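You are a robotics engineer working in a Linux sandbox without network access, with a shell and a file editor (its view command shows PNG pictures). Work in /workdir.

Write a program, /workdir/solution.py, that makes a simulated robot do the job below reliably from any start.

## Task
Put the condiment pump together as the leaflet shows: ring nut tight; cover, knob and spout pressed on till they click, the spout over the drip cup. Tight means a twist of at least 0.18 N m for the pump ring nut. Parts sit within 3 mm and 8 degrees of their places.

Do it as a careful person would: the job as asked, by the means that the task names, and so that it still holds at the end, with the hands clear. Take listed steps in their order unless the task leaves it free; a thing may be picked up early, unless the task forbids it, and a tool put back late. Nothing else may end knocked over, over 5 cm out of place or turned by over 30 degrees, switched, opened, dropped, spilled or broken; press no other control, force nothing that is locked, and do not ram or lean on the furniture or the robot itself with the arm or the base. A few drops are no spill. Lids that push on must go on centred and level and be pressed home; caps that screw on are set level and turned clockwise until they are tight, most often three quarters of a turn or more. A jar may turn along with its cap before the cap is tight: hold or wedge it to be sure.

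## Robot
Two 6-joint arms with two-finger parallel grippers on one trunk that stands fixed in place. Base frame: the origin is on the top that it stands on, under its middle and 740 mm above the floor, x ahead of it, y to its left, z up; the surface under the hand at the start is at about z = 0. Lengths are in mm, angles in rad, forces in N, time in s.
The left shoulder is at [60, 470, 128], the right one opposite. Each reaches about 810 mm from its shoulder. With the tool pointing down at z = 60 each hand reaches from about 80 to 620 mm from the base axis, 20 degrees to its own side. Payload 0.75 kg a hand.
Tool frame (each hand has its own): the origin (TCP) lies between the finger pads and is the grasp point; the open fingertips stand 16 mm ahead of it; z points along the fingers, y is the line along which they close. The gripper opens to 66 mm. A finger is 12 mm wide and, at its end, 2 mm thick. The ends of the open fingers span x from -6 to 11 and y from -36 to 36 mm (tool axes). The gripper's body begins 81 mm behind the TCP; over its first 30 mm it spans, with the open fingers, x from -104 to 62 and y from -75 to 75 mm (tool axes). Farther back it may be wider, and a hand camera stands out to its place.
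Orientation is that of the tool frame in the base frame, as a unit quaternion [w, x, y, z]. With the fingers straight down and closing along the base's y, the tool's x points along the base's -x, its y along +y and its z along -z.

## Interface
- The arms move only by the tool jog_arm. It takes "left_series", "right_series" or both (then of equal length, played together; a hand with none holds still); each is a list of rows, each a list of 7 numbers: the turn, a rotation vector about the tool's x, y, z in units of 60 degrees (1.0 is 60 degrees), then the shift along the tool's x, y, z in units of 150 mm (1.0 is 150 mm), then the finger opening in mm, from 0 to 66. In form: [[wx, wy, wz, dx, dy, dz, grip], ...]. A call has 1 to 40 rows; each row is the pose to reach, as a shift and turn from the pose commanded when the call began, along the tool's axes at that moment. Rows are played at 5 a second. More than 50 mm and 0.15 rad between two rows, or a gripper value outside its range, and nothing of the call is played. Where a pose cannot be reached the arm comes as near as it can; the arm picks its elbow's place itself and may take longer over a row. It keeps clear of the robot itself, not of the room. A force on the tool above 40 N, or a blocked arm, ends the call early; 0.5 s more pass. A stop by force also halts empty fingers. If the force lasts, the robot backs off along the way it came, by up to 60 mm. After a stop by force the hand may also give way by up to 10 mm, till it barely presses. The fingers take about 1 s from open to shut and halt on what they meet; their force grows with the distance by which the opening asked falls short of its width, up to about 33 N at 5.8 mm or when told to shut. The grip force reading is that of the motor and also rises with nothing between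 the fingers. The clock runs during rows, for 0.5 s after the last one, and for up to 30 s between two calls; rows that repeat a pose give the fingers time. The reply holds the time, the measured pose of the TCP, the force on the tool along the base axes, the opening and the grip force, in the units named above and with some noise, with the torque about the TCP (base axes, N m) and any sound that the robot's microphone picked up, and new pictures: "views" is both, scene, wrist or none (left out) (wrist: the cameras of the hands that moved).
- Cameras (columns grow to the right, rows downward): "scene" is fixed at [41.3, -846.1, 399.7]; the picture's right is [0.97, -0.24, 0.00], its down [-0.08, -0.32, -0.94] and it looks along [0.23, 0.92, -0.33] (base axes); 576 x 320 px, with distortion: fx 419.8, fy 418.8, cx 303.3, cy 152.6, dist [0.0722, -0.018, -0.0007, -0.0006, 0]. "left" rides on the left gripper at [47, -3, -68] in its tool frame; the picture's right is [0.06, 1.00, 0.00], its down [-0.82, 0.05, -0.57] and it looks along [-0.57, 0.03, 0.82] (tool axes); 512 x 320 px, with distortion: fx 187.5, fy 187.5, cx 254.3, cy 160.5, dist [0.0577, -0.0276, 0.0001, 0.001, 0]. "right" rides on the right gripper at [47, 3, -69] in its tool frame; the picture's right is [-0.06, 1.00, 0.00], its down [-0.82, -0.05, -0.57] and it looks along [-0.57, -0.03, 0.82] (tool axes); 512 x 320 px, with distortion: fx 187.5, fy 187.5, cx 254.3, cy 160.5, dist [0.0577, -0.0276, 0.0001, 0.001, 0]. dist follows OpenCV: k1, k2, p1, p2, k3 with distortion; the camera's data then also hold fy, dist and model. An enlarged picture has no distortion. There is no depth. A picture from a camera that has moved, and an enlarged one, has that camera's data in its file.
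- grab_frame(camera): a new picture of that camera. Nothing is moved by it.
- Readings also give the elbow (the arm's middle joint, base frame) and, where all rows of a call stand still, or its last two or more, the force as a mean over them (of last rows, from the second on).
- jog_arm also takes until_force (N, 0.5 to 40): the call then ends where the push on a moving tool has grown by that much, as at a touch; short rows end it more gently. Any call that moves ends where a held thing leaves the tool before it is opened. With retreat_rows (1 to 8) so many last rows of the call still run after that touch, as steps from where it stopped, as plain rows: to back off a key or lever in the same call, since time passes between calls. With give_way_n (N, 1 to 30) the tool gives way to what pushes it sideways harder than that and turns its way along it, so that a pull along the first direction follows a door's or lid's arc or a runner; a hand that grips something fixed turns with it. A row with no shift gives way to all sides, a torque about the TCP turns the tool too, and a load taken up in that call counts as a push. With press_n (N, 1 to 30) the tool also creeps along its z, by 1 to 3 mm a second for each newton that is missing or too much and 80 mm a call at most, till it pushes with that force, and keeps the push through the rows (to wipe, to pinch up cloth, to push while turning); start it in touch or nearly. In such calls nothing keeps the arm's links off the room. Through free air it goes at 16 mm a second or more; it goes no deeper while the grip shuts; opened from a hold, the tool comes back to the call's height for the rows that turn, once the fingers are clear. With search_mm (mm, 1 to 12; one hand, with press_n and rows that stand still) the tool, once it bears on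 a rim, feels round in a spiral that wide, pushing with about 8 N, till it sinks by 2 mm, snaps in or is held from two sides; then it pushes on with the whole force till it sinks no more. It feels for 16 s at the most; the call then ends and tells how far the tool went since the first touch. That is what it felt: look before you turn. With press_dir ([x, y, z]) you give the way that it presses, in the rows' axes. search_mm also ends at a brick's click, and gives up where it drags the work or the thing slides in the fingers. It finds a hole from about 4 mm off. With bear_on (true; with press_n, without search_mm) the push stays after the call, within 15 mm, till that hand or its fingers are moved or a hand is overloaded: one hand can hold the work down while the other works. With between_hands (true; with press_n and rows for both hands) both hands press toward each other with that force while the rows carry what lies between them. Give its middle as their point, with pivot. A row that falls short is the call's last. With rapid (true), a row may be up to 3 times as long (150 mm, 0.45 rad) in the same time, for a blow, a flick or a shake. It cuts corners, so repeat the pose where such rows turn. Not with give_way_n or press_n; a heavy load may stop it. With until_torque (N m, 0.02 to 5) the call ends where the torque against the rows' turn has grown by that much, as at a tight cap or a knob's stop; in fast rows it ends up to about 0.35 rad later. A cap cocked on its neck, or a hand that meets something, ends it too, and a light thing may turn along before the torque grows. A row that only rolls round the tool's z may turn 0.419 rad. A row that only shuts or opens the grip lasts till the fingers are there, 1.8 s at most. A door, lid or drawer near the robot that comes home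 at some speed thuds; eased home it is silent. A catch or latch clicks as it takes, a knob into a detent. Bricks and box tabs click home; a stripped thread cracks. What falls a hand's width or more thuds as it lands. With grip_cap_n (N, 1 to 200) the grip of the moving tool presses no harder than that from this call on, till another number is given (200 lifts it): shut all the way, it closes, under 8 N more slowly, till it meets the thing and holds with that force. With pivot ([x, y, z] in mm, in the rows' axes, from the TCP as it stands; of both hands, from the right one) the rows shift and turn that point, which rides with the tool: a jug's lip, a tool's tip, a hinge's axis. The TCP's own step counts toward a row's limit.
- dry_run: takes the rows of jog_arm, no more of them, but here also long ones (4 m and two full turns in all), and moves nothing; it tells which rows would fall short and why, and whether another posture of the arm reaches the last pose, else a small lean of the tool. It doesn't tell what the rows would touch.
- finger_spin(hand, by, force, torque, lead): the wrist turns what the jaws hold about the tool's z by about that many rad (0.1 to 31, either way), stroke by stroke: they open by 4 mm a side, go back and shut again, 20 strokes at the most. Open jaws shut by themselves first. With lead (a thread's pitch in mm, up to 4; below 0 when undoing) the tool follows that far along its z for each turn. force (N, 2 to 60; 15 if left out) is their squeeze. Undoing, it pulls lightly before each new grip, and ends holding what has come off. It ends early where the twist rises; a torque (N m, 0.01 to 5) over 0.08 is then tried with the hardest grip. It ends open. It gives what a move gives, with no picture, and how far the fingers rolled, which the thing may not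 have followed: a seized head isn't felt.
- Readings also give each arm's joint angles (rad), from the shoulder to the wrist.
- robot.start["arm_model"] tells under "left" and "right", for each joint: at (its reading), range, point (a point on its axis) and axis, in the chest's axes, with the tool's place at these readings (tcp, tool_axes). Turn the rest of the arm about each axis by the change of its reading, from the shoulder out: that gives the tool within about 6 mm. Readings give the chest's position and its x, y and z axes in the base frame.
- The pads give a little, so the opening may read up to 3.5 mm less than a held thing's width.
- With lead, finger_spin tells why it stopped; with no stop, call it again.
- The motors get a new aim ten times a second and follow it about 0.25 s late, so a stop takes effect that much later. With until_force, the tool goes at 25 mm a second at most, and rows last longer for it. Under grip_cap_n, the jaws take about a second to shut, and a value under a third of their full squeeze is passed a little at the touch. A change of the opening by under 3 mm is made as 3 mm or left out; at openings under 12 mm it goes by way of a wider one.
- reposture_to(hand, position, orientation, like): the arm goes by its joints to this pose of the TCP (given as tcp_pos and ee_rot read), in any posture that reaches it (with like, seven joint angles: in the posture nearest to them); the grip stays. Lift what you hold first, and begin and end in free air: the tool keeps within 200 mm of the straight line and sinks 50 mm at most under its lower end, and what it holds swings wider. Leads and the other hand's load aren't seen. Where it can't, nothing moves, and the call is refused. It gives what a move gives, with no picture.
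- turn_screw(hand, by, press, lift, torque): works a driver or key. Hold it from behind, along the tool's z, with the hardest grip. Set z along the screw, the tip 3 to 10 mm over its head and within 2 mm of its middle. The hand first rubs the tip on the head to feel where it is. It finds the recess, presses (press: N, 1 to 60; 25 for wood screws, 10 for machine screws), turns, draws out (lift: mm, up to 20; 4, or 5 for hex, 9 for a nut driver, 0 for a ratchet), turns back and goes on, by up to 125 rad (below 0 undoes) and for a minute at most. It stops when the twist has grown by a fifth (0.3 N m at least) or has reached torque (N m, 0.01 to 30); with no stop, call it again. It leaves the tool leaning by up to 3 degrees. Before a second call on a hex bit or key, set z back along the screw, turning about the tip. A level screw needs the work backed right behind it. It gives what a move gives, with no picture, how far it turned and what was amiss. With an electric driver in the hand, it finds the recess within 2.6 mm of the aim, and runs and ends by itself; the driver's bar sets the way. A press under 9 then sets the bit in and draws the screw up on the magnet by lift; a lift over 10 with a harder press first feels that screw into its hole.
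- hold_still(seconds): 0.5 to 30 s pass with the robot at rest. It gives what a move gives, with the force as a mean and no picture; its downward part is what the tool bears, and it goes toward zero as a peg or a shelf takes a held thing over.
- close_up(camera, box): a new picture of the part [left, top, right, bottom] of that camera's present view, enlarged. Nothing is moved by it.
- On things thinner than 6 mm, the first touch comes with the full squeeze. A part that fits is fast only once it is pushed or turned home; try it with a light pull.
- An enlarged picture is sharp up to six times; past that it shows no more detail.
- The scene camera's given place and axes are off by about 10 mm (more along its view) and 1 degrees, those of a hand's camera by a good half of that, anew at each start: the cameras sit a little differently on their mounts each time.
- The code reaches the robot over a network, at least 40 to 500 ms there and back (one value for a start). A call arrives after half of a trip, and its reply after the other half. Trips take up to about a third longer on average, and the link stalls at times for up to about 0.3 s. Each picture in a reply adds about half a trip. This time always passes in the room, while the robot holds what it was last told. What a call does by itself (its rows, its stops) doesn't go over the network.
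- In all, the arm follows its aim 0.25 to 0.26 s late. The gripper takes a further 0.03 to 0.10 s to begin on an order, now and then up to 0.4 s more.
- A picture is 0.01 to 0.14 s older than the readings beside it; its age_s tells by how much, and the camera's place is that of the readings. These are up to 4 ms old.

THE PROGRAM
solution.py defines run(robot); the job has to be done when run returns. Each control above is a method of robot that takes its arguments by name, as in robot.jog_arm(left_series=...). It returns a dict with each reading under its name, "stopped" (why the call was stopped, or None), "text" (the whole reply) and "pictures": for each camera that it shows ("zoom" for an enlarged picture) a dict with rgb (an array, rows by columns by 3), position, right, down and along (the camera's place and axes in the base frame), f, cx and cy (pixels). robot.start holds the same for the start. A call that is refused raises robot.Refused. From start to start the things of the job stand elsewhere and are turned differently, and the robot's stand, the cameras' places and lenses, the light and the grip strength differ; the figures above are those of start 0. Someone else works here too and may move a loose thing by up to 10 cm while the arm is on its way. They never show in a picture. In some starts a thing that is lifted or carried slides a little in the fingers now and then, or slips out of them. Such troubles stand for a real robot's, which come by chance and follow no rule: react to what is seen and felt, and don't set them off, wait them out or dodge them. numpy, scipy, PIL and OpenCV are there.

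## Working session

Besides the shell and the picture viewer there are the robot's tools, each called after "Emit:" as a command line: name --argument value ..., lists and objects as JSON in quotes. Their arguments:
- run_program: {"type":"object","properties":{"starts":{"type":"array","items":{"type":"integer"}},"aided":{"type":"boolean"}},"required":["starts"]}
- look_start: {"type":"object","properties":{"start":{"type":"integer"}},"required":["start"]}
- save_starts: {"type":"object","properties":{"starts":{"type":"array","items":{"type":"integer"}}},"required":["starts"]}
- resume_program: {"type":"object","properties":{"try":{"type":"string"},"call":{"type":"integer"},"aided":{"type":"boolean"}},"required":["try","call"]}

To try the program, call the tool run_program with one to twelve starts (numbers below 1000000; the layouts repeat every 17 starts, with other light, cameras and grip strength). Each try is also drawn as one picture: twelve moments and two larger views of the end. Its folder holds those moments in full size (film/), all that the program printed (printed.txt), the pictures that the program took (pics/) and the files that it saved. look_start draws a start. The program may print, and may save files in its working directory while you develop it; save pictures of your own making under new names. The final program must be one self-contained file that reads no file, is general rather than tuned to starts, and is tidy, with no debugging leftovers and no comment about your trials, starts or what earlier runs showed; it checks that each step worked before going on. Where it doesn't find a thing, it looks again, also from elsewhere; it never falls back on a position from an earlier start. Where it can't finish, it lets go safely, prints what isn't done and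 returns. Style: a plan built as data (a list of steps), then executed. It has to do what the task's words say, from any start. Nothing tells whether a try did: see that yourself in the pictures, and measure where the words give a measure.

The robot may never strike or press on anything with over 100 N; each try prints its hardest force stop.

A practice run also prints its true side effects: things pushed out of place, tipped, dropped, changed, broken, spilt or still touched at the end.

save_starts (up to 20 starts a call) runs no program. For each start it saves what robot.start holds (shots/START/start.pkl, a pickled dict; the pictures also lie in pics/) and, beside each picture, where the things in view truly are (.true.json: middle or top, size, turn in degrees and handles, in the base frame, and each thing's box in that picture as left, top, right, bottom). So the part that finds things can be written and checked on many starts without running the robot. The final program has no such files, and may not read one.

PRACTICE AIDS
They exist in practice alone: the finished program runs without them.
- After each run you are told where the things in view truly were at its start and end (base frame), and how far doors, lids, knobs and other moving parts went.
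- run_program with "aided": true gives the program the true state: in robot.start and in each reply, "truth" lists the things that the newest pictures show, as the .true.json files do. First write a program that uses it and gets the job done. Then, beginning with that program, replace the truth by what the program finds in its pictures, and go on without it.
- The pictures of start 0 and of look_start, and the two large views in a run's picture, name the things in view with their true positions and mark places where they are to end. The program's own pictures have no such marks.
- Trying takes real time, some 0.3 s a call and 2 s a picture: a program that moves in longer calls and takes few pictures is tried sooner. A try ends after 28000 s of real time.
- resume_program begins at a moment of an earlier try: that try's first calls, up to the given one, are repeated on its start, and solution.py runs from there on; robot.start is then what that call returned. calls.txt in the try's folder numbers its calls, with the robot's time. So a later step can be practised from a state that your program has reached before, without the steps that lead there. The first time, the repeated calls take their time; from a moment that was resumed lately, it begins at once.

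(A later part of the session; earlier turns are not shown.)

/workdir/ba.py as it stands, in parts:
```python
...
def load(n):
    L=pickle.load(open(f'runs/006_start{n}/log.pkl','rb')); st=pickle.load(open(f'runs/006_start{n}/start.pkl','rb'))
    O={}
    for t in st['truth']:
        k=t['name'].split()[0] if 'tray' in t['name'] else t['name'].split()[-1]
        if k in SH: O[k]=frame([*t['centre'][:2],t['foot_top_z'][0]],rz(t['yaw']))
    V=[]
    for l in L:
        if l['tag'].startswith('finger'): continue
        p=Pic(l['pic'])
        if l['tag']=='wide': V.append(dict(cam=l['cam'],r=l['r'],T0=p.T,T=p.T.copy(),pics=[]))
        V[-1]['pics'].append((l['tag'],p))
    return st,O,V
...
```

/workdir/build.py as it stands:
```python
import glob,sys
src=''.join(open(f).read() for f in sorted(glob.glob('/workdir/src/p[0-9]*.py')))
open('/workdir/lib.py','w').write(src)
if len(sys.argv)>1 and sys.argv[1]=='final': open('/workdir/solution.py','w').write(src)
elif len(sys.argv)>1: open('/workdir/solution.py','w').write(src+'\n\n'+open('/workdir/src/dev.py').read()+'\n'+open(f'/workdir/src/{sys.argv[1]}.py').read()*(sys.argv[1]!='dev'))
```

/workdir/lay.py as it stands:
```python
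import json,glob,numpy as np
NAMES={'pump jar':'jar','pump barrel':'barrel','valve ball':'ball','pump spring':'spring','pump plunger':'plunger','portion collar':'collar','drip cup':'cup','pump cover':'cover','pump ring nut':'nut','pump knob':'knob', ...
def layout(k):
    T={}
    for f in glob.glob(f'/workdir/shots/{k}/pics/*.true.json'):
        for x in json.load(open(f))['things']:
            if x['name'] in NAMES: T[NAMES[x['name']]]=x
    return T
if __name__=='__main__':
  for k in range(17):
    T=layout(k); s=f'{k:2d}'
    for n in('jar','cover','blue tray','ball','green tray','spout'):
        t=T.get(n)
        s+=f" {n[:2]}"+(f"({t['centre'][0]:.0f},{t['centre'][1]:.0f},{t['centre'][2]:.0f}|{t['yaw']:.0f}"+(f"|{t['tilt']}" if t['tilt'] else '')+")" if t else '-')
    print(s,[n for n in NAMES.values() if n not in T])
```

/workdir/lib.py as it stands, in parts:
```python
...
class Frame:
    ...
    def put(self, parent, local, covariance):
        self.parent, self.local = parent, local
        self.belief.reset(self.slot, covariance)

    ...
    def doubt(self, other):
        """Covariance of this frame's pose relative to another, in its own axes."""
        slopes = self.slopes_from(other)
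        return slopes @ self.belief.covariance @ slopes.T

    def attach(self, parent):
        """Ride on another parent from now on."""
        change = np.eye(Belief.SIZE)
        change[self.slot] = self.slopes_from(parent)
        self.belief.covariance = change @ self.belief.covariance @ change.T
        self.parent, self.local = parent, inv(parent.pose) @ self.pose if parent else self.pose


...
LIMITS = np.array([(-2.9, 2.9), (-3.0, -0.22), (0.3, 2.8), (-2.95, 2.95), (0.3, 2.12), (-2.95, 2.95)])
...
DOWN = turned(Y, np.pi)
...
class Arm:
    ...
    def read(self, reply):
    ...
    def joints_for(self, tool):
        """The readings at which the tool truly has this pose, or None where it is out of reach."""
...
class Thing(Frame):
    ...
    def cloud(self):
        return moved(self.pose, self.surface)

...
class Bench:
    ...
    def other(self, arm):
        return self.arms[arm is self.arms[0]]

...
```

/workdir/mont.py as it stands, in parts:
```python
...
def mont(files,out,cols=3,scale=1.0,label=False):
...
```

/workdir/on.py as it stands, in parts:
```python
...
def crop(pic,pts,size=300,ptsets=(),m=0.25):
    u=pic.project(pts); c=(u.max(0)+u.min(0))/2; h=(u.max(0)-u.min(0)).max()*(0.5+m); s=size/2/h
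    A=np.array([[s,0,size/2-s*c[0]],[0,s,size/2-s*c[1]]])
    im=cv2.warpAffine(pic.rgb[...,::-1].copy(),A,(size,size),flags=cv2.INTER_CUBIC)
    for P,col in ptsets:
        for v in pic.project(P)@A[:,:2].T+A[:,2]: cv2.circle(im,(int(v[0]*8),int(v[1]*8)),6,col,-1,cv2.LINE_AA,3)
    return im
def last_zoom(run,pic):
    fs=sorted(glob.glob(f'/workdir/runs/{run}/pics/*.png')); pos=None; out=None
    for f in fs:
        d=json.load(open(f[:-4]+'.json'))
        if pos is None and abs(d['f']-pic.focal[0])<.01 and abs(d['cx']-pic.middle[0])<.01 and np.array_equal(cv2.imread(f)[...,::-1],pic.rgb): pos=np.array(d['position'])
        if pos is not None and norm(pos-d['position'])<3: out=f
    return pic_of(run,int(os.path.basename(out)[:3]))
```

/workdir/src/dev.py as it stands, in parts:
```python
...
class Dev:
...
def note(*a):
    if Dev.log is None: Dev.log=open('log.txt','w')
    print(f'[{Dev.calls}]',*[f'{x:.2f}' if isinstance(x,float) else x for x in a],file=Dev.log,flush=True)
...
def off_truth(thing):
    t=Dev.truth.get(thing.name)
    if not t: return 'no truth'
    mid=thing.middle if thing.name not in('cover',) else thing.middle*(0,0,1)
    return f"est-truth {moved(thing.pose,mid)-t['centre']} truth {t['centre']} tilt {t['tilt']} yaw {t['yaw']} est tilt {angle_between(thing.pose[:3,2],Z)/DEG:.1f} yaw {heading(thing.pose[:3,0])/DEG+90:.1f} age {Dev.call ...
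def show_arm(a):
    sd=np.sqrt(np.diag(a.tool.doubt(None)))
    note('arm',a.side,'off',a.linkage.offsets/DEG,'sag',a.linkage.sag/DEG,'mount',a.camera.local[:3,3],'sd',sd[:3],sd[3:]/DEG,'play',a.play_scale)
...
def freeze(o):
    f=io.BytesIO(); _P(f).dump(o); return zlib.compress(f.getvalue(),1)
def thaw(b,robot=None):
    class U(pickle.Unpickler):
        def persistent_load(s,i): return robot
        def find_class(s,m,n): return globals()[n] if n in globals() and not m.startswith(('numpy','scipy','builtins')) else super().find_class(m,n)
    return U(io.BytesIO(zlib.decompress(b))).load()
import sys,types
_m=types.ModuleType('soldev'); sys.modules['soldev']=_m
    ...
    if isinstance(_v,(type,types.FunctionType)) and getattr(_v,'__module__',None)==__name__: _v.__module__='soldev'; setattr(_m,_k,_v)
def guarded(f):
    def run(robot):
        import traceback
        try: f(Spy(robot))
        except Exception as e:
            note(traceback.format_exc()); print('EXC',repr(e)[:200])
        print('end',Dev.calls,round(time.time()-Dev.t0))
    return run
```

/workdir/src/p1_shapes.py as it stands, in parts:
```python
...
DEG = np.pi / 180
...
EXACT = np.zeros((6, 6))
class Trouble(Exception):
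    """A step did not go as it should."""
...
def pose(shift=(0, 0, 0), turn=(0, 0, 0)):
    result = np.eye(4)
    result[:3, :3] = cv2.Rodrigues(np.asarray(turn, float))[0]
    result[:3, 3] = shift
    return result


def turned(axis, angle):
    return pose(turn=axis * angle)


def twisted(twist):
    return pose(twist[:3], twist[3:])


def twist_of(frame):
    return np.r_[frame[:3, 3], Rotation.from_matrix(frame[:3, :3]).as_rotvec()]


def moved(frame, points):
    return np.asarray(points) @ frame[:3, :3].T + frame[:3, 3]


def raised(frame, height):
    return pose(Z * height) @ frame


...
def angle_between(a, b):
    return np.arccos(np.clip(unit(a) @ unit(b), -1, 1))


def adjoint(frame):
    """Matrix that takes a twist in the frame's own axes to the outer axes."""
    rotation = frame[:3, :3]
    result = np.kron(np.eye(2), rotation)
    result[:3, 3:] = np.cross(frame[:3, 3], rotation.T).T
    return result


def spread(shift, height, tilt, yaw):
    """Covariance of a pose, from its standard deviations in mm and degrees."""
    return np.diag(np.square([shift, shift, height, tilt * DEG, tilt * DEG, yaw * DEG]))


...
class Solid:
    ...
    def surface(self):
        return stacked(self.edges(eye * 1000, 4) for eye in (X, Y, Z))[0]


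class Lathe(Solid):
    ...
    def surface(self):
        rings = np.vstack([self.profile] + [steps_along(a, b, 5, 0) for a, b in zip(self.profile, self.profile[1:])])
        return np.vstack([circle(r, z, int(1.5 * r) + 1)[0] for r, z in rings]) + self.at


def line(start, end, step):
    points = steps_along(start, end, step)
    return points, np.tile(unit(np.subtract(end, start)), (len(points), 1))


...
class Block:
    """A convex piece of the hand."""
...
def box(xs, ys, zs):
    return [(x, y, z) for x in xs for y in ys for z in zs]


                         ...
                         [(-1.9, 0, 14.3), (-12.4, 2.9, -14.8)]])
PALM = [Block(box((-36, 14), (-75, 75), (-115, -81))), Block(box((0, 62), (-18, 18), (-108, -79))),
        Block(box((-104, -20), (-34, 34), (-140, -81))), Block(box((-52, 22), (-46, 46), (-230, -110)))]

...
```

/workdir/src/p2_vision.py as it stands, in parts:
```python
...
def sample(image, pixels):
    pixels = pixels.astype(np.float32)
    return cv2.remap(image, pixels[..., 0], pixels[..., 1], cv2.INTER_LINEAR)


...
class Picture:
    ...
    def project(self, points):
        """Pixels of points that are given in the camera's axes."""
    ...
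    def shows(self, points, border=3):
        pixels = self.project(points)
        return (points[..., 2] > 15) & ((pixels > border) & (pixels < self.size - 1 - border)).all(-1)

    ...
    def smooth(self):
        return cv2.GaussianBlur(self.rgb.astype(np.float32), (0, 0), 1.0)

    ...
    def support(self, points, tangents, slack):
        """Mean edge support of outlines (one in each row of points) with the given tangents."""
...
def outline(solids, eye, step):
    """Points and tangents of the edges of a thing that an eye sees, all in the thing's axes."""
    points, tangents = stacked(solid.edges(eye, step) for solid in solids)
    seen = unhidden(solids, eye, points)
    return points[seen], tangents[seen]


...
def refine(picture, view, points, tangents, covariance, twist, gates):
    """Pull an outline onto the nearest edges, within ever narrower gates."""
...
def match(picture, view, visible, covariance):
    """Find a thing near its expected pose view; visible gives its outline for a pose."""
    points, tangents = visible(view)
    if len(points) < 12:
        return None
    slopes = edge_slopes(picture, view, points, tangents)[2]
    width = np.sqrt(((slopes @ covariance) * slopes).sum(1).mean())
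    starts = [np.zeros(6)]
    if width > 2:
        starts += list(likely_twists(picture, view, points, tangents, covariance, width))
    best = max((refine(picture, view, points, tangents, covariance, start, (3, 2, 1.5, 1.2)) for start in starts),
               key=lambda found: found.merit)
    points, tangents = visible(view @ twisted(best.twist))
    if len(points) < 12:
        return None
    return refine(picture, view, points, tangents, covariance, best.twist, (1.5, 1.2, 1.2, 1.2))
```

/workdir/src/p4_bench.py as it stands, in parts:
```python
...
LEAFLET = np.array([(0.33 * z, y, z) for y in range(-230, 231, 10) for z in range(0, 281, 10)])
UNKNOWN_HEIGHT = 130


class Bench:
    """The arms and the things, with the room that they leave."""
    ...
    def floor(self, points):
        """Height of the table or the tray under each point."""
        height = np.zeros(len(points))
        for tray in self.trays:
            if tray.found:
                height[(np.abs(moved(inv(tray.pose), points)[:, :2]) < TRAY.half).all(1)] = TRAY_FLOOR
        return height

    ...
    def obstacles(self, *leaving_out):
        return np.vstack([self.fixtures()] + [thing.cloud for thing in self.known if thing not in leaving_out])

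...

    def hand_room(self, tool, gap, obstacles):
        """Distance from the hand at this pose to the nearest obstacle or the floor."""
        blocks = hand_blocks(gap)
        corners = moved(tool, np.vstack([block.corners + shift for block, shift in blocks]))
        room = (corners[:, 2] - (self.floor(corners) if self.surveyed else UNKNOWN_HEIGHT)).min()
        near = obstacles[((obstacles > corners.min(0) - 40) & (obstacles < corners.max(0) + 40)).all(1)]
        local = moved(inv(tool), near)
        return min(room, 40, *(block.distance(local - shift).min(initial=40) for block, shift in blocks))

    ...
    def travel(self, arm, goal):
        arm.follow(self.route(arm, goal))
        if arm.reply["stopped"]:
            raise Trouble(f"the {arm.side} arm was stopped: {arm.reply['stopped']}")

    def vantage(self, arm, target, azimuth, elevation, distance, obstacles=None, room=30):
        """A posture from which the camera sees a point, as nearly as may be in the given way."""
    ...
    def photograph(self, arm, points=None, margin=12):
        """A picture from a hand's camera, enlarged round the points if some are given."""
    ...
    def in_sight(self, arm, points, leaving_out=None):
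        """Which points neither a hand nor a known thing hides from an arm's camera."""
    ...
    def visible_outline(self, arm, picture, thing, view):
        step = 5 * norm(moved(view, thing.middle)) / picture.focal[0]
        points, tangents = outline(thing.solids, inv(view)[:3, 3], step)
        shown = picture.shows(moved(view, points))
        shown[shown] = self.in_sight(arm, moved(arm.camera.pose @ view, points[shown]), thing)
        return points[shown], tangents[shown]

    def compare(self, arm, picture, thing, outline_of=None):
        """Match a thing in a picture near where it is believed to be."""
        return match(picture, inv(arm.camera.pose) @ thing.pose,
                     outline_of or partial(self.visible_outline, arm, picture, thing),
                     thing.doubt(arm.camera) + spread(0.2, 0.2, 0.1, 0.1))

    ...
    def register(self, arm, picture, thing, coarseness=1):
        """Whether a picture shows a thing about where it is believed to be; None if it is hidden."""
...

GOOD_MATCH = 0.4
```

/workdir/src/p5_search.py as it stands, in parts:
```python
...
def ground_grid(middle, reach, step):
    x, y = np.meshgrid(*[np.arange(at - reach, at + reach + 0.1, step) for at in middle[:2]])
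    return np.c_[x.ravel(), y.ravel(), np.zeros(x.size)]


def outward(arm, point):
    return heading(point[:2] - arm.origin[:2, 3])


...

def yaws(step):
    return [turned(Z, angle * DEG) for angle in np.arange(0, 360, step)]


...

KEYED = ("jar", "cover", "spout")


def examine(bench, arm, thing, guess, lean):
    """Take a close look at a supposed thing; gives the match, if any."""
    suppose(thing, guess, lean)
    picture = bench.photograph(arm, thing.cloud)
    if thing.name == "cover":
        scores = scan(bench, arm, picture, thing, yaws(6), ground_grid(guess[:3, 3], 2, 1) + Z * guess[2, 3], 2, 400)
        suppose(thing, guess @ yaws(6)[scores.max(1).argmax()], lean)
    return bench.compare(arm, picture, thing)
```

View /workdir/v/a.png

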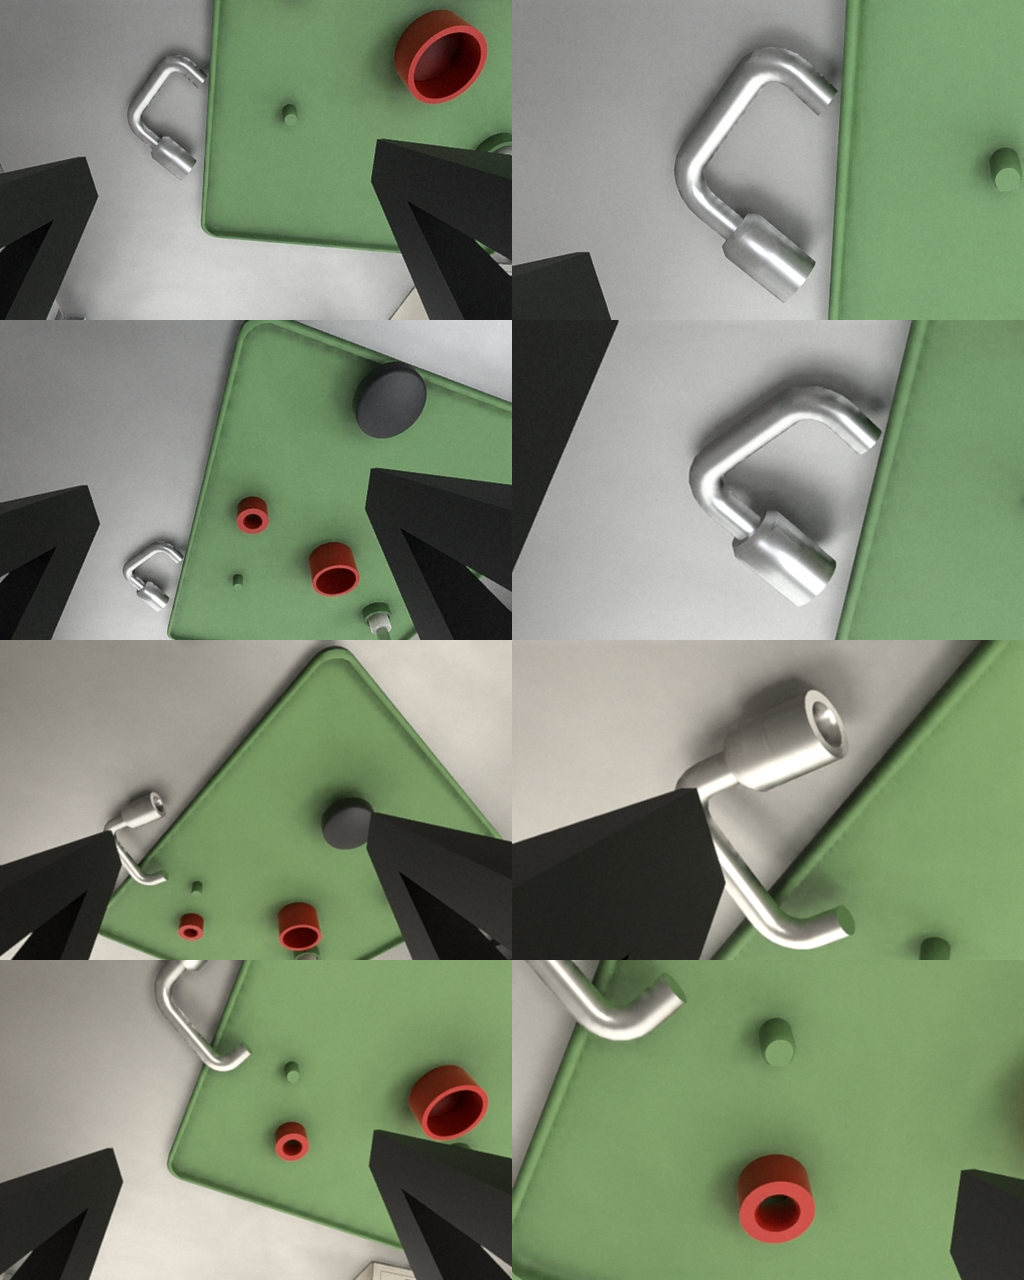

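```bash
cd /workdir && python3 - <<'E'
p='src/p5_search.py'; s=open(p).read()
s=s[:s.index('def yaws(step):')]
s+='''KEYED = ("jar", "cover", "spout")
TONES = {"cup": "red", "collar": "red", "nut": "dark", "knob": "dark", "ball": "pale"}
STOCK = (("cover", "barrel", "spring", "ball"), ("plunger", "cup", "nut", "knob", "collar", "spout"))


def yaws(step):
    return [turned(Z, angle * DEG) for angle in np.arange(0, 360, step)]


def resting(thing, turn):
    """The pose in which a thing, turned so, touches the floor with its middle over the origin."""
    middle = moved(turn, thing.middle) if abs(turn[2, 2]) < 0.9 else np.zeros(3)
    return pose(-np.r_[middle[:2], moved(turn, thing.surface)[:, 2].min()]) @ turn


def rests(thing, fallen):
    """The poses in which a thing may be met, with how far it may lean from them (degrees)."""
    if thing.name == "spout":
        leans = [turned(Y, 7 * DEG)] + [turned(X, side * 90 * DEG) for side in (1, -1)]
        return [(yaw @ resting(thing, lean), 8) for lean in leans for yaw in yaws(12)]
    found = [(yaw, 0.2) for yaw in yaws(15 if thing.name == "jar" else 360)]
    if thing.name == "plunger":
        found = [(np.eye(4), 2)]
    if fallen and thing.name not in ("jar", "cover", "ball"):
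        found += [(yaw @ resting(thing, turned(Y, 90 * DEG)), 6) for yaw in yaws(12)]
        found += [(resting(thing, turned(Y, np.pi)), 2)]
    return found


def scan(arm, picture, thing, poses, places, step, count):
    """Edge support of a thing for each pose at each place; places lie step mm apart."""
    to_camera, eye = inv(arm.camera.pose), arm.camera.pose[:3, 3]
    scores = np.zeros((len(poses), len(places)))
    tiles = np.unique(np.floor((places - places.min(0))[:, :2] / 70), axis=0, return_inverse=True)[1]
    for tile in range(tiles.max() + 1):
        here = places[tiles == tile]
        grain = norm(here.mean(0) - eye) / picture.focal[0]
        slack = int(2 ** np.clip(np.round(np.log2(0.7 * step / grain)), 0, 4))
        for i, rest in enumerate(poses):
            points, tangents = outline(thing.solids, moved(inv(rest), eye - here.mean(0)), 10 * thing.radius / count)
            scores[i, tiles == tile] = picture.support(moved(to_camera, moved(rest, points) + here[:, None]),
                                                       tangents @ (to_camera @ rest)[:3, :3].T, slack)
    return scores


def has_tone(picture, thing, points):
    """Whether points in the camera's axes have the colour of a thing."""
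    colours = sample(picture.smooth, picture.project(points)[None])[0]
    light = colours.max(1) / np.quantile(picture.smooth[::8, ::8].max(-1), 0.8)
    grey = np.ptp(colours, axis=1) < 0.25 * colours.max(1) + 8
    tones = {"red": colours[:, 0] > 1.4 * colours[:, 1:].max(1) + 5, "dark": grey & (light < 0.65),
             "pale": grey & (light > 0.55)}
    return tones.get(TONES.get(thing.name), light > 0)


def candidates(bench, arm, picture, thing, aim, reach, fallen):
    """The likeliest poses of a thing near a point, each with its lean."""
    places = ground_grid(aim, reach, 3)
    places[:, 2] = bench.floor(places)
    middles = places + Z * min(thing.middle[2], 12)
    seen = moved(inv(arm.camera.pose), middles)
    keep = picture.shows(seen, 10) & has_tone(picture, thing, seen) & (places[:, 0] < bench.far_edge)
    taken = cKDTree(bench.obstacles(thing, *bench.trays)[:, :2])
    keep[keep] = taken.query(places[keep, :2])[0] > min(np.abs(thing.surface[:, 1]).max(), 40) - 3
    keep[keep] = bench.in_sight(arm, middles[keep], thing)
    if not keep.any():
        return
    places, options = places[keep], rests(thing, fallen)
    scores = scan(arm, picture, thing, [rest for rest, _ in options], places, 3, 50)
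    turns = np.array([rest[:3, :3].ravel() for rest, _ in options])
    for _ in range(3 if len(options) == 1 else 16):
        i, j = np.unravel_index(scores.argmax(), scores.shape)
        yield pose(places[j]) @ options[i][0], options[i][1]
        scores[np.ix_(norm(turns - turns[i], axis=1) < 0.35, norm(places - places[j], axis=1) < 7)] = 0


def suppose(thing, guess, lean):
    """Put a thing where a scan sees it."""
    yaw = 4 if thing.name in KEYED or abs(guess[2, 2]) < 0.9 else 0.01
    height = 4 if thing.name == "ball" else 0.3 + 0.5 * lean
    own_axes = adjoint(inv(guess) @ pose(moved(guess, thing.middle * (1, 1, lean > 3))))
    thing.put(None, guess, own_axes @ spread(3, height, lean, yaw) @ own_axes.T)


def spot(bench, arm, picture, thing, aim, reach, fallen):
    """Suppose a thing where a picture best shows it near a point; gives how well it does."""
    rated = [(0, thing.pose, 0.2)]
    for guess, lean in candidates(bench, arm, picture, thing, aim, reach, fallen):
        suppose(thing, guess, lean)
        found = bench.compare(arm, picture, thing)
        if found:
            guess = guess @ twisted(found.twist)
            points = moved(guess, outline(thing.solids, moved(inv(guess), arm.camera.pose[:3, 3]), 3)[0])
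            share = np.mean(picture.shows(moved(inv(arm.camera.pose), points)) & bench.in_sight(arm, points, thing))
            rated.append((found.merit * min(1, share + 0.15), guess, lean))
    merit, guess, lean = max(rated, key=lambda entry: entry[0])
    suppose(thing, guess, lean)
    return merit


def examine(bench, arm, thing, fallen):
    """Take a close look at a supposed thing; it counts as found if it shows well."""
    picture = bench.photograph(arm, thing.cloud, 16)
    merit = spot(bench, arm, picture, thing, thing.centre, 36 if thing.name == "jar" else 27, fallen)
    if thing.name == "cover" and merit:
        guess = thing.pose
        scores = scan(arm, picture, thing, [guess @ yaw for yaw in yaws(4)], np.zeros((1, 3)), 1, 500)
        suppose(thing, guess @ yaws(4)[scores.argmax()], 0.2)
    if merit > SURE_MATCH:
        thing.found = bool(bench.register(arm, picture, thing, 3))
    return merit


def visit(bench, arm, point, turn=0, elevation=58, distance=290):
    bench.travel(arm, bench.vantage(arm, point, outward(arm, point) + turn * DEG, elevation * DEG, distance))


def search(bench, arm, things, aims, fallen=False):
    """Look for things round each aim in turn, then follow up the best leads from nearer by."""
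    leads = []
    for aim in aims:
        if all(thing.found for thing in things):
            return
        visit(bench, arm, aim)
        picture = bench.photograph(arm, aim[None], 125)
        for thing in things:
            if not thing.found and spot(bench, arm, picture, thing, aim, 190, fallen) > 0.35:
                leads.append((examine(bench, arm, thing, fallen), thing, thing.pose))
    for _, thing, guess in sorted(leads, key=lambda lead: -lead[0])[:8]:
        for turn in (-40, 40):
            if not thing.found:
                suppose(thing, guess, 1)
                visit(bench, arm, thing.centre, turn, 65, 200)
                if examine(bench, arm, thing, fallen) < GOOD_MATCH:
                    break


def sweep(bench, arm):
    """Points to look at so that all of an arm's side of the table is seen."""
    centre, side = bench.trays[bench.arms.index(arm)].pose[:3, 3], np.sign(arm.origin[1, 3])
    offsets = (90, -90), (90, 100), (-60, 100), (-60, -90), (-200, -130), (-190, 40), (20, 190), (-150, -240)
    return [centre * (1, 1, 0) + (x, side * y, 0) for x, y in offsets]


def find_again(bench, thing):
    """Search for a thing that is not where it was: first nearby, then on the whole table."""
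    last, thing.found = thing.centre * (1, 1, 0), False
    arms = sorted(bench.arms, key=lambda arm: norm(arm.origin[:3, 3] - last))
    search(bench, arms[0], [thing], [last + shift for shift in (0, 70 * Y, -70 * Y, 60 * X, -70 * X)], True)
    for arm in arms:
        search(bench, arm, [thing], sweep(bench, arm), True)
    if not thing.found:
        raise Trouble(f"the {thing.name} is nowhere to be seen")


def park(bench, arm):
    visit(bench, arm, bench.trays[bench.arms.index(arm)].pose[:3, 3], 0, 70, 380)


def survey(bench):
    """Learn the arms' errors and find everything on the table."""
    for task in (find_tray, calibrate):
        for arm, tray in zip(bench.arms, bench.trays):
            task(bench, arm, tray)
    jar = bench.things["jar"]
    middle = np.mean([tray.pose[:3, 3] for tray in bench.trays], axis=0)
    for arm, names in zip(bench.arms, STOCK):
        search(bench, arm, [jar], [middle + 40 * Z + shift for shift in (0, 60 * X, -60 * X)])
        for turn in (-30, 30) if jar.found else ():
            visit(bench, arm, jar.centre, turn, 45)
            bench.register(arm, bench.photograph(arm, jar.cloud), jar, 3)
        for group in (names[:-1], names[-1:]):
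            search(bench, arm, [bench.things[name] for name in group], sweep(bench, arm))
        park(bench, arm)
    for thing in bench.things.values():
        if not thing.found:
            find_again(bench, thing)
    bench.surveyed = True
'''
open(p,'w').write(s)
p='src/p4_bench.py'; s=open(p).read()
s=s.replace("\n\nGOOD_MATCH = 0.4\n","")
s=s.replace("UNKNOWN_HEIGHT = 130\n","UNKNOWN_HEIGHT = 130\nGOOD_MATCH, SURE_MATCH = 0.4, 0.62\n")
open(p,'w').write(s)
p='src/p2_vision.py'; s=open(p).read()
s=s.replace('''    best = max((refine(picture, view, points, tangents, covariance, start, (3, 2, 1.5, 1.2)) for start in starts),
               key=lambda found: found.merit)''','''    narrowings = [(3, 2, 1.5, 1.2), (6, 5, 4, 3, 2, 1.5, 1.2)][:1 + (width > 4)]
    best = max((refine(picture, view, points, tangents, covariance, *trial) for trial in product(starts, narrowings)),
               key=lambda found: found.merit)''')
open(p,'w').write(s)
E
cat > t6.py <<'E'
from on import *
ims=[]
for run,view in (('013_start10',9),('013_start10',10),('013_start7',10),('013_start7',9),('013_start7',11),('013_start10',11)):
    data,truth=pickle.load(open(f'runs/{run}/data.pkl','rb')); b,wide,pic=thaw(data[view]['state']); arm=b.arms[1]; th=b.things['spout']
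    z=last_zoom(run,pic); t=time.time()
    m=spot(b,arm,pic,th,data[view]['aim'],190,False); print(run,view,round(m,2),th.centre,truth['spout']['centre'],round(time.time()-t,1)); t=time.time()
    m=spot(b,arm,z,th,th.centre,27,False); print('   zoom',round(m,2),th.centre,th.pose[:3,0],th.pose[:3,2],round(time.time()-t,1))
    v=inv(arm.camera.pose)@th.pose; P=moved(v,b.visible_outline(arm,z,th,v)[0]); ims.append(crop(z,P,330,[(P,(0,0,255))],.1))
mont.mont(ims,'v/a.png',3)
E
rm -f v/a.png; python3 build.py && python3 t6.py
```

```text
013_start10 9 0.61 [ 383.46 -451.42   15.7 ] [384.0, -455.0, 9.0] 3.8
   zoom 0.65 [ 385.54 -451.08   13.61] [-0.84  0.55  0.01] [-0.54 -0.82 -0.2 ] 1.4
013_start10 10 0.63 [ 390.37 -454.31    6.63] [384.0, -455.0, 9.0] 5.8
   zoom 0.67 [ 386.34 -450.11   12.16] [-0.82  0.57 -0.07] [-0.55 -0.82 -0.16] 1.6
013_start7 10 0.68 [ 308.69 -384.86   11.85] [303.0, -388.0, 14.0] 5.9
   zoom 0.73 [ 307.49 -384.18   16.96] [0.49 0.85 0.19] [ 0.87 -0.5  -0.  ] 1.4
013_start7 9 0.53 [ 299.76 -374.86   29.76] [303.0, -388.0, 14.0] 4.9
   zoom 0.25 [ 354.9  -376.58   19.28] [ 0.98 -0.11 -0.15] [ 0.1  -0.4   0.91] 1.1
013_start7 11 0.37 [205.61  44.74   6.49] [303.0, -388.0, 14.0] 5.2
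   zoom 0.28 [224.19  62.97   9.83] [ 0.94  0.33 -0.11] [-0.33  0.94  0.03] 1.5
013_start10 11 0.63 [ 409.62 -205.74   26.84] [384.0, -455.0, 9.0] 5.5
   zoom 0.53 [ 408.58 -207.29   25.15] [ 0.9   0.43 -0.07] [0.07 0.03 1.  ] 1.5
```

View /workdir/v/a.png

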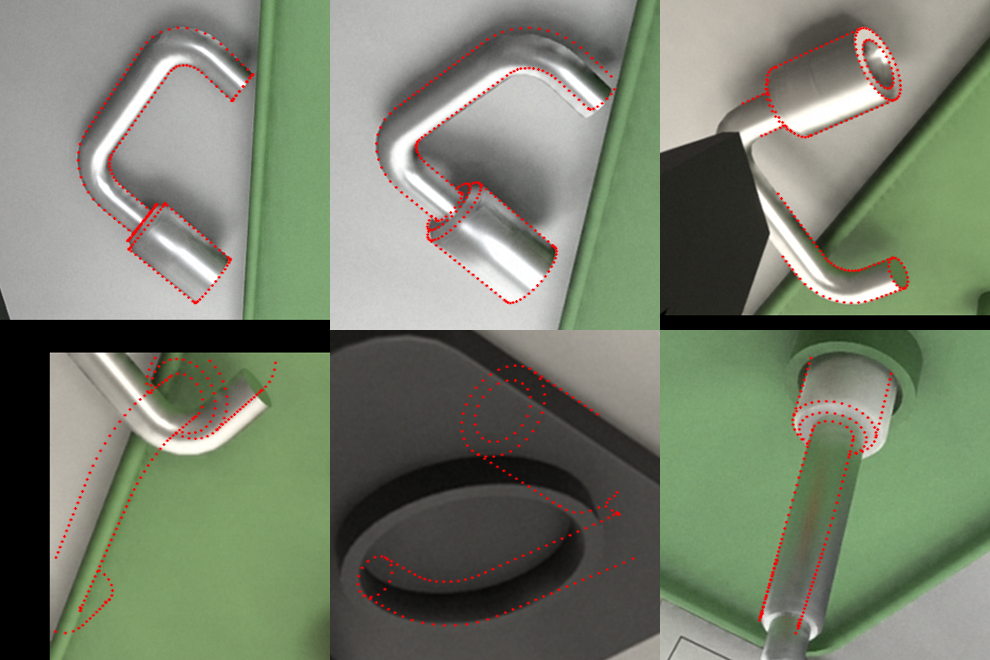

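```bash
cd /workdir && sed -i 's/np.zeros((1, 3)), 1, 500)/np.zeros((1, 3)), 3, 500)/' src/p5_search.py && cat > src/p6_grasp.py <<'E'


# ---------------------------------------------------------------- choosing a grasp, picking up

@dataclass(frozen=True)
class Grip:
    """Where a thing is taken: its width there, the height on its axis, and the spot on the pads."""
    width: float
    height: float
    spot: tuple = (2.5, 0, 10)

    def grasp(self, tilt, roll=0):
        """The tool's pose in the thing's axes; it leans toward x, with the camera underneath."""
        return pose(Z * self.height) @ DOWN @ turned(Y, -tilt * DEG) @ turned(Z, roll * DEG) @ pose(np.negative(self.spot))


GRIPS = {"cover": Grip(37.8, 24), "barrel": Grip(37, 112.5), "ball": Grip(14, 7, (4, 0, 12.5)),
         "spring": Grip(19.3, 46), "plunger": Grip(12, 70), "nut": Grip(50.5, 14), "collar": Grip(25, 11),
         "knob": Grip(39.8, 19), "cup": Grip(41, 22), "spout": Grip(18.7, 15)}
SPARE = 10
LIFT = 55


@dataclass
class Station:
    """A pose at which a thing is taken or let go, with the height of the way to it from above."""
    pose: np.ndarray
    lift: float
    obstacles: np.ndarray


def ease(bench, arm, thing, station, grasp):
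    """How well an arm can come to and leave a station with a grasp; below zero where it can't."""
    tool = station.pose @ grasp
    postures = [arm.joints_for(raised(tool, height)) for height in (0, station.lift)]
    if any(joints is None for joints in postures) or np.abs(postures[0] - postures[1]).max() > 1.2:
        return -1
    slack = min(np.minimum(joints - LIMITS[:, 0], LIMITS[:, 1] - joints).min() for joints in postures)
    gap = GRIPS[thing.name].width + SPARE
    room = bench.hand_room(tool, gap, np.vstack([station.obstacles, moved(station.pose, thing.surface)]))
    for height in np.arange(12, station.lift + 1, 14):
        if room > 1:
            room = min(room, bench.hand_room(raised(tool, height), gap, station.obstacles) - 1)
    if room < 1 or slack < 0.08:
        return -1
    twisted_wrist = 0.5 * abs(postures[0][3]) + 0.2 * abs(postures[0][5])
    return 3 + min(room, 4) + 8 * min(slack, 0.4) - twisted_wrist


def ways(bench, arm, thing, source, target):
    """All ways for an arm to carry a thing between two stations: (merit, grasp, spin).

    The spin is the turn about its own axis with which a round thing arrives.
    """
    turns = yaws(15)
    for tilt in (10, 20, 30, 40, 50, 60, 70, -25, -35, -45):
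        grasps = [turn @ GRIPS[thing.name].grasp(tilt) for turn in turns]
        taking = np.array([ease(bench, arm, thing, source, grasp) for grasp in grasps])
        if taking.max() < 0:
            continue
        leaving = np.array([ease(bench, arm, thing, target, grasp) for grasp in grasps])
        pairs = zip(*[range(len(turns))] * 2) if thing.name in KEYED else [(taking.argmax(), leaving.argmax())]
        for i, j in pairs:
            if min(taking[i], leaving[j]) > 0:
                yield taking[i] + 1.5 * leaving[j] - 0.06 * abs(tilt - 28), grasps[i], turns[j] @ inv(turns[i])


def best_way(bench, thing, source, target):
    """The best (merit, arm, grasp, spin) for a carry, or None."""
    options = [(merit, arm, grasp, spin) for arm in bench.arms
               for merit, grasp, spin in ways(bench, arm, thing, source, target)]
    return max(options, key=lambda option: option[0], default=None)
E
python3 - <<'E'
p='/workdir/src/p4_bench.py'; s=open(p).read()
print(s.count('hand_room'))
p='/workdir/src/p1_shapes.py'; s=open(p).read()
s=s.replace('''PALM = [Block(box((-36, 14), (-75, 75), (-115, -81))), Block(box((0, 62), (-18, 18), (-108, -79))),
        Block(box((-104, -20), (-34, 34), (-140, -81))), Block(box((-52, 22), (-46, 46), (-230, -110)))]''',
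'''PALM = [Block(box((-40, 18), (-79, 79), (-119, -77))), Block(box((0, 66), (-22, 22), (-112, -75))),
        Block(box((-108, -20), (-38, 38), (-144, -77))), Block(box((-56, 26), (-50, 50), (-230, -110)))]''')
open(p,'w').write(s)
E
cat > tp.py <<'E'
"""offline planner test from truth"""
from on import *
from lay import layout
class R:
    def __init__(s,k): s.start=pickle.load(open(f'/workdir/shots/{k}/start.pkl','rb'))
def setup(k):
    b=Bench(R(k)); T=layout(k); b.surveyed=True
    for n,t in T.items():
        th=b.things[n]; yaw=(t['yaw']+(90 if 'tray' in n else -90))*DEG; Tm=turned(Z,yaw)
        if n=='spout': Tm=turned(Z,yaw+np.pi)
        mid=np.r_[th.middle[:2],0] if n in('jar','spout') else np.zeros(3)
        Tm[:3,3]=np.r_[t['centre'][:2],max(0,t['foot_top_z'][0]) if n!='ball' else t['centre'][2]-7]-Tm[:3,:3]@mid
        if n=='spout': Tm[2,3]=4
        th.put(None,Tm,EXACT); th.found=True
    return b,T
SEATS=dict(cover=((0,0,104),30),barrel=((0,0,33),130),ball=((0,0,144),25),spring=((0,0,112),60),plunger=((0,0,105),65),nut=((0,0,125),95),collar=((0,0,152),70),knob=((0,0,182),40),cup=((99.8,0,12),40),spout=((44,0,116),40))
if __name__=='__main__':
  for k in map(int,sys.argv[1:]):
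    b,T=setup(k); jar=b.things['jar']; s=f'{k:2d}'; t=time.time()
    for n,(seat,lift) in SEATS.items():
        th=b.things[n]; tgt=jar.pose@pose(seat)
        if th.found and not(n=='spout' and T[n]['tilt']>30):
            w=best_way(b,th,Station(th.pose,LIFT,b.obstacles(th)),Station(tgt,lift,b.obstacles(th)))
            s+=f' {n[:3]}:'+(f'{w[1].side[0]}{w[0]:.0f}/{angle_between(w[2][:3,2],-Z)/DEG*-np.sign(w[2][2,0]):.0f}' if w else 'NONE')
        th.put(None,tgt if n not in('ball','spring') else jar.pose@pose(Z*40),EXACT); th.found=True
    print(s,round(time.time()-t),flush=True)
E
python3 build.py && (python3 tp.py 0 1 2 3 4 5 6 7 8 & python3 tp.py 9 10 11 12 13 14 15 16; wait)
```

```text
3
 0 cov:l24/10 bar:l25/20 spr:l22/10 plu:r25/30 nut:r25/30 col:r24/20 kno:r25/30 cup:r24/30 spo:r14/20 12
 9 cov:l23/30 bar:l24/40 bal:NONE spr:l21/40 plu:r25/20 nut:r25/30 col:r24/10 kno:r25/30 cup:r24/30 12
10 cov:l23/20 bar:l24/30 bal:NONE spr:l21/30 plu:r24/30 nut:r25/30 col:r23/30 kno:r24/30 cup:r24/30 11
 1 cov:l23/30 bar:l22/50 bal:NONE spr:l21/40 plu:r25/20 nut:r25/30 col:r24/10 kno:r25/30 cup:r24/30 12
11 cov:l24/10 bar:l25/30 spr:l22/10 plu:r24/40 nut:l23/30 col:r22/30 kno:r24/40 cup:r24/30 spo:r17/50 11
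 2 cov:l23/10 bar:l25/30 bal:NONE spr:l22/20 plu:r25/30 nut:r25/30 col:r23/30 kno:r25/30 cup:r24/30 spo:r22/30 12
12 cov:l24/10 bar:l25/30 spr:l22/20 plu:r25/30 nut:r25/30 col:r23/30 kno:r24/30 cup:r24/30 spo:NONE 12
 3 cov:l22/30 bar:l23/40 spr:l21/40 plu:r25/20 nut:r25/30 col:r24/20 kno:r25/30 cup:r24/30 spo:r23/10 11
13 cov:l24/10 bar:l25/20 bal:NONE spr:l23/10 plu:r25/30 nut:r25/30 col:r23/30 kno:r25/30 cup:r24/30 spo:r23/20 12
 4 cov:l22/20 bar:l24/40 bal:NONE spr:l21/30 plu:r25/20 nut:r25/30 col:r24/20 kno:r25/30 cup:r24/30 spo:r23/10 12
14 cov:l24/20 bar:l25/30 bal:NONE spr:l21/20 plu:r25/20 nut:r25/30 col:r24/20 kno:r25/30 cup:r24/30 spo:r22/30 12
 5 cov:l24/20 bar:l24/40 bal:NONE spr:l21/40 plu:r25/30 nut:r25/30 col:r23/30 kno:r25/30 cup:r24/30 spo:NONE 12
15 cov:l24/10 bar:l25/30 spr:l22/20 plu:r25/20 nut:r25/30 col:r24/20 kno:r25/30 cup:r24/30 spo:r23/10 13
 6 cov:l23/10 bar:l25/30 bal:NONE spr:l22/20 plu:r25/30 nut:r25/30 col:r23/30 kno:r25/30 cup:r24/30 spo:r23/20 13
16 cov:l24/10 bar:l25/20 spr:l22/10 plu:r25/30 nut:r25/30 col:r23/30 kno:r25/30 cup:r24/30 spo:NONE 11
 7 cov:l24/10 bar:l25/30 bal:NONE spr:l23/10 plu:r24/40 nut:l25/30 col:r22/40 kno:r24/40 cup:r24/30 13
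 8 cov:l24/10 bar:l25/30 bal:NONE spr:l22/20 plu:r25/30 nut:r25/30 col:r23/20 kno:r25/30 cup:r24/30 12
```

```bash
cd /workdir && cat >> src/p6_grasp.py <<'E'


HANDLING = spread(0.5, 0.5, 1, 1)


def loosen(thing, covariance):
    """Allow for a thing's having shifted round its grip; a round thing's own spin doesn't count."""
    about = adjoint(pose(Z * GRIPS[thing.name].height))
    kept = np.diag([1, 1, 1, *[thing.name != "ball"] * 2, thing.name in KEYED])
    thing.loosen(about @ kept @ covariance @ kept @ about.T)


def miss(actual, meant):
    """Sideways distance, height and tilt of a pose off another."""
    shift = actual[:3, 3] - meant[:3, 3]
    return norm(shift[:2]), shift[2], norm(twist_of(inv(meant) @ actual)[3:])


def pick_up(bench, arm, thing, grasp):
    grip = GRIPS[thing.name]
    arm.grip(grip.width + SPARE)
    bench.travel(arm, arm.joints_for(raised(thing.pose @ grasp, LIFT)))
    for height in (LIFT, 22, 22, 0, 0, 0, 0):
        aim = raised(thing.pose @ grasp, height)
        aside, above, _ = miss(arm.tool.pose, aim)
        if max(aside, abs(above)) > 0.8:
            arm.line(aim)
            if not bench.register(arm, bench.photograph(arm, thing.cloud), thing):
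                raise Trouble(f"the {thing.name} has moved")
    arm.grip(0)
    if not -5 < arm.gap - grip.width < 2.5:
        raise Trouble(f"the fingers closed to {arm.gap:.0f} mm on the {thing.name}")
    loosen(thing, 4 * HANDLING)
    thing.attach(arm.tool)
    arm.held = thing
    bench.register(arm, bench.photograph(arm, thing.cloud), thing)
    for height in (12, 18, LIFT - 30):
        arm.line(raised(arm.tool.pose, height), free=False)
    loosen(thing, 4 * HANDLING)
    bench.register(arm, bench.photograph(arm, thing.cloud), thing)
E
cat >> src/dev.py <<'E'
def wrap(owner,name,after):
    f=owner[name] if isinstance(owner,dict) else getattr(owner,name)
    def g(*a,**k):
        r=f(*a,**k); after(r,*a,**k); return r
    owner.__setitem__(name,g) if isinstance(owner,dict) else setattr(owner,name,g)
def _line(r,arm,tool,**k):
    e=arm.tool.pose[:3,3]-tool[:3,3]; note('line',arm.side[0],'to',tool[:3,3].round(1),'err',e,'rot',twist_of(inv(tool)@arm.tool.pose)[3:]/DEG,'lag',(arm.lag*1000).round(1),'F',np.array(arm.reply[arm.side+'_contact_force']),'gap',arm.gap)
wrap(Arm,'line',_line)
wrap(Arm,'grip',lambda r,arm,o,**k: note('grip',arm.side[0],float(o),'->',arm.gap,arm.reply[arm.side+'_gripper_force']))
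wrap(Bench,'travel',lambda r,b,arm,goal: note('travel',arm.side[0],arm.tool.pose[:3,3].round(0),'q',arm.joints,'err',((arm.joints-goal)*1000).round(0)))
wrap(globals(),'examine',lambda r,b,arm,th,fallen: note('EXAMINE',th.name,float(r),th.found,off_truth(th)))
def save(b,tag):
    open(f'state_{tag}.pkl','wb').write(freeze((b,Dev.calls,Dev.truth))); note('SAVED',tag,Dev.calls)
def load(robot):
    """bench of the run named in /workdir/resume.txt if this is a resumed run"""
    if robot.start['time_s']<1: return None,None
    run,tag=open('/workdir/resume.txt').read().split()
    b,Dev.calls,tr=thaw(open(f'/workdir/runs/{run}/state_{tag}.pkl','rb').read(),robot); Dev.truth={**tr,**Dev.truth}
    return b,tag
E
python3 - <<'E'
# move the module shim to the end of dev.py
p='/workdir/src/dev.py'; s=open(p).read()
i=s.index('import sys,types'); j=s.index('def guarded')
s=s[:i]+s[j:]+s[i:j]
open(p,'w').write(s)
E
cat > src/x2.py <<'E'
@guarded
def run(robot):
    b,tag=load(robot)
    if b is None:
        b=Bench(robot); survey(b); save(b,'survey')
        for t in b.things.values(): note('FOUND',t.name,off_truth(t))
        for a in b.arms: show_arm(a)
    th,jar=b.things['cover'],b.things['jar']
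    m,arm,grasp,spin=best_way(b,th,Station(th.pose,LIFT,b.obstacles(th)),Station(jar.pose@pose(Z*104),30,b.obstacles(th)))
    note('plan',arm.side,grasp.round(2).tolist())
    pick_up(b,arm,th,grasp); save(b,'picked')
    eye=b.other(arm)
    aim=lambda h: jar.pose@pose(Z*h)@inv(th.local)
    b.travel(arm,arm.joints_for(aim(134)))
    tgt=moved(jar.pose,Z*125)
    b.travel(eye,b.vantage(eye,tgt,outward(eye,tgt),25*DEG,220))
    def look():
        loosen(th,.1*HANDLING)
        for a in (arm,eye):
            p=b.photograph(a,np.vstack([th.cloud,jar.cloud[jar.cloud[:,2]>80]]))
            for t in (jar,th): b.register(a,p,t)
        note('REL',twist_of(inv(jar.pose)@th.pose)*[1,1,1,57.3,57.3,57.3],'sd',np.sqrt(np.diag(th.doubt(jar)))*[1,1,1,57.3,57.3,57.3],off_truth(th))
    look()
    for h in (124,118,118,118,118,118,116,116,116,116):
        arm.line(aim(h)); look()
    save(b,'hover')
E
python3 build.py x2
```

```text
(no output)
```

Emit:
run_program --starts '[0,10]' --aided true

```text
start 0: the program ran to its end; ended at 370 s after 206 calls; force stops 0; side effects: pump cover is still touched; picture: runs/014_start0/film.png
truly, at the start (base frame, mm): pump jar middle [285.0, 31.0, 56.0], turned -115.0 degrees; pump barrel middle [390.0, 241.0, 62.0], turned -124.0 degrees; pump spring middle [372.0, 428.0, 32.0], turned 150.0 degrees; pump plunger middle [382.0, -220.0, 49.0], turned 90.0 degrees; portion collar middle [315.0, -286.0, 12.0], turned 153.0 degrees; drip cup middle [414.0, -305.0, 19.0], turned 70.0 degrees; pump cover middle [249.0, 284.0, 20.0], turned -107.0 degrees; pump ring nut middle [204.0, -225.0, 17.0], turned 57.0 degrees; pump knob middle [237.0, -356.0, 18.0], turned -2.0 degrees; pump spout middle [344.0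, -369.0, 30.0], turned -110.0 degrees; condiment pump leaflet middle [597.0, 10.0, 133.0], turned -90.0 degrees; green drying tray middle [327.0, -295.0, 8.0], turned -90.0 degrees; blue drying tray middle [327.0, 315.0, 15.0], turned -90.0 degrees
truly, at the end (base frame, mm): pump jar middle [285.0, 31.0, 56.0], turned -115.0 degrees; pump barrel middle [390.0, 241.0, 62.0], turned -124.0 degrees; valve ball middle [146.0, 372.0, 7.0], turned 72.0 degrees; pump spring middle [372.0, 428.0, 32.0], turned 150.0 degrees; pump plunger middle [382.0, -220.0, 49.0], turned 90.0 degrees; portion collar middle [315.0, -286.0, 12.0], turned 153.0 degrees; drip cup middle [414.0, -305.0, 19.0], turned 70.0 degrees; pump cover middle [316.0, 17.0, 132.0], turned -115.0 degrees; pump ring nut middle [204.0, -225.0, 17.0], turned 57.0 degrees; pump knob middle [237.0, -356.0, 18.0], turned -2.0 degrees; pump spout middle [344.0, -369.0, 30.0], turned -110.0 degrees; condiment pump leaflet middle [597.0, 10.0, 133.0], turned -90.0 degrees; green drying tray middle [327.0, -295.0, 8.0], turned -90.0 degrees; blue drying tray middle [327.0, 315.0, 15.0], turned -90.0 degrees
end 206 186

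start 10: the program ran to its end; ended at 360 s after 178 calls; force stops 0; side effects: pump cover is still touched; picture: runs/014_start10/film.png
truly, at the start (base frame, mm): pump jar middle [367.0, 7.0, 56.0], turned -78.0 degrees; pump barrel middle [417.0, 416.0, 62.0], turned 34.0 degrees; valve ball middle [175.0, 177.0, 19.0], turned -142.0 degrees; pump spring middle [462.0, 363.0, 32.0], turned -99.0 degrees; pump plunger middle [382.0, -220.0, 49.0], turned 90.0 degrees; portion collar middle [290.0, -391.0, 12.0], turned -46.0 degrees; drip cup middle [322.0, -305.0, 19.0], turned 90.0 degrees; pump cover middle [272.0, 265.0, 20.0], turned -55.0 degrees; pump ring nut middle [74.0, -182.0, 13.0], turned 127.0 degrees; pump knob middle [180.0, -341.0, 18.0], turned -117.0 degrees; pump spout middle [384.0, -455.0, 9.0], turned 54.0 degrees; green drying tray middle [327.0, -295.0, 8.0], turned -90.0 degrees; condiment pump leaflet middle [597.0, 10.0, 133.0], turned -90.0 degrees; blue drying tray middle [327.0, 315.0, 15.0], turned -90.0 degrees
truly, at the end (base frame, mm): pump jar middle [367.0, 7.0, 56.0], turned -78.0 degrees; pump barrel middle [417.0, 416.0, 62.0], turned 34.0 degrees; valve ball middle [175.0, 177.0, 19.0], turned -142.0 degrees; pump spring middle [462.0, 363.0, 32.0], turned -99.0 degrees; portion collar middle [290.0, -391.0, 12.0], turned -46.0 degrees; drip cup middle [322.0, -305.0, 19.0], turned 90.0 degrees; pump cover middle [400.0, 13.0, 131.0], turned -78.0 degrees; pump ring nut middle [74.0, -182.0, 13.0], turned 127.0 degrees; pump knob middle [180.0, -341.0, 18.0], turned -117.0 degrees; pump spout middle [384.0, -455.0, 9.0], turned 54.0 degrees; condiment pump leaflet middle [597.0, 10.0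, 133.0], turned -90.0 degrees; green drying tray middle [327.0, -295.0, 8.0], turned -90.0 degrees; blue drying tray middle [327.0, 315.0, 15.0], turned -90.0 degrees
end 178 176
```

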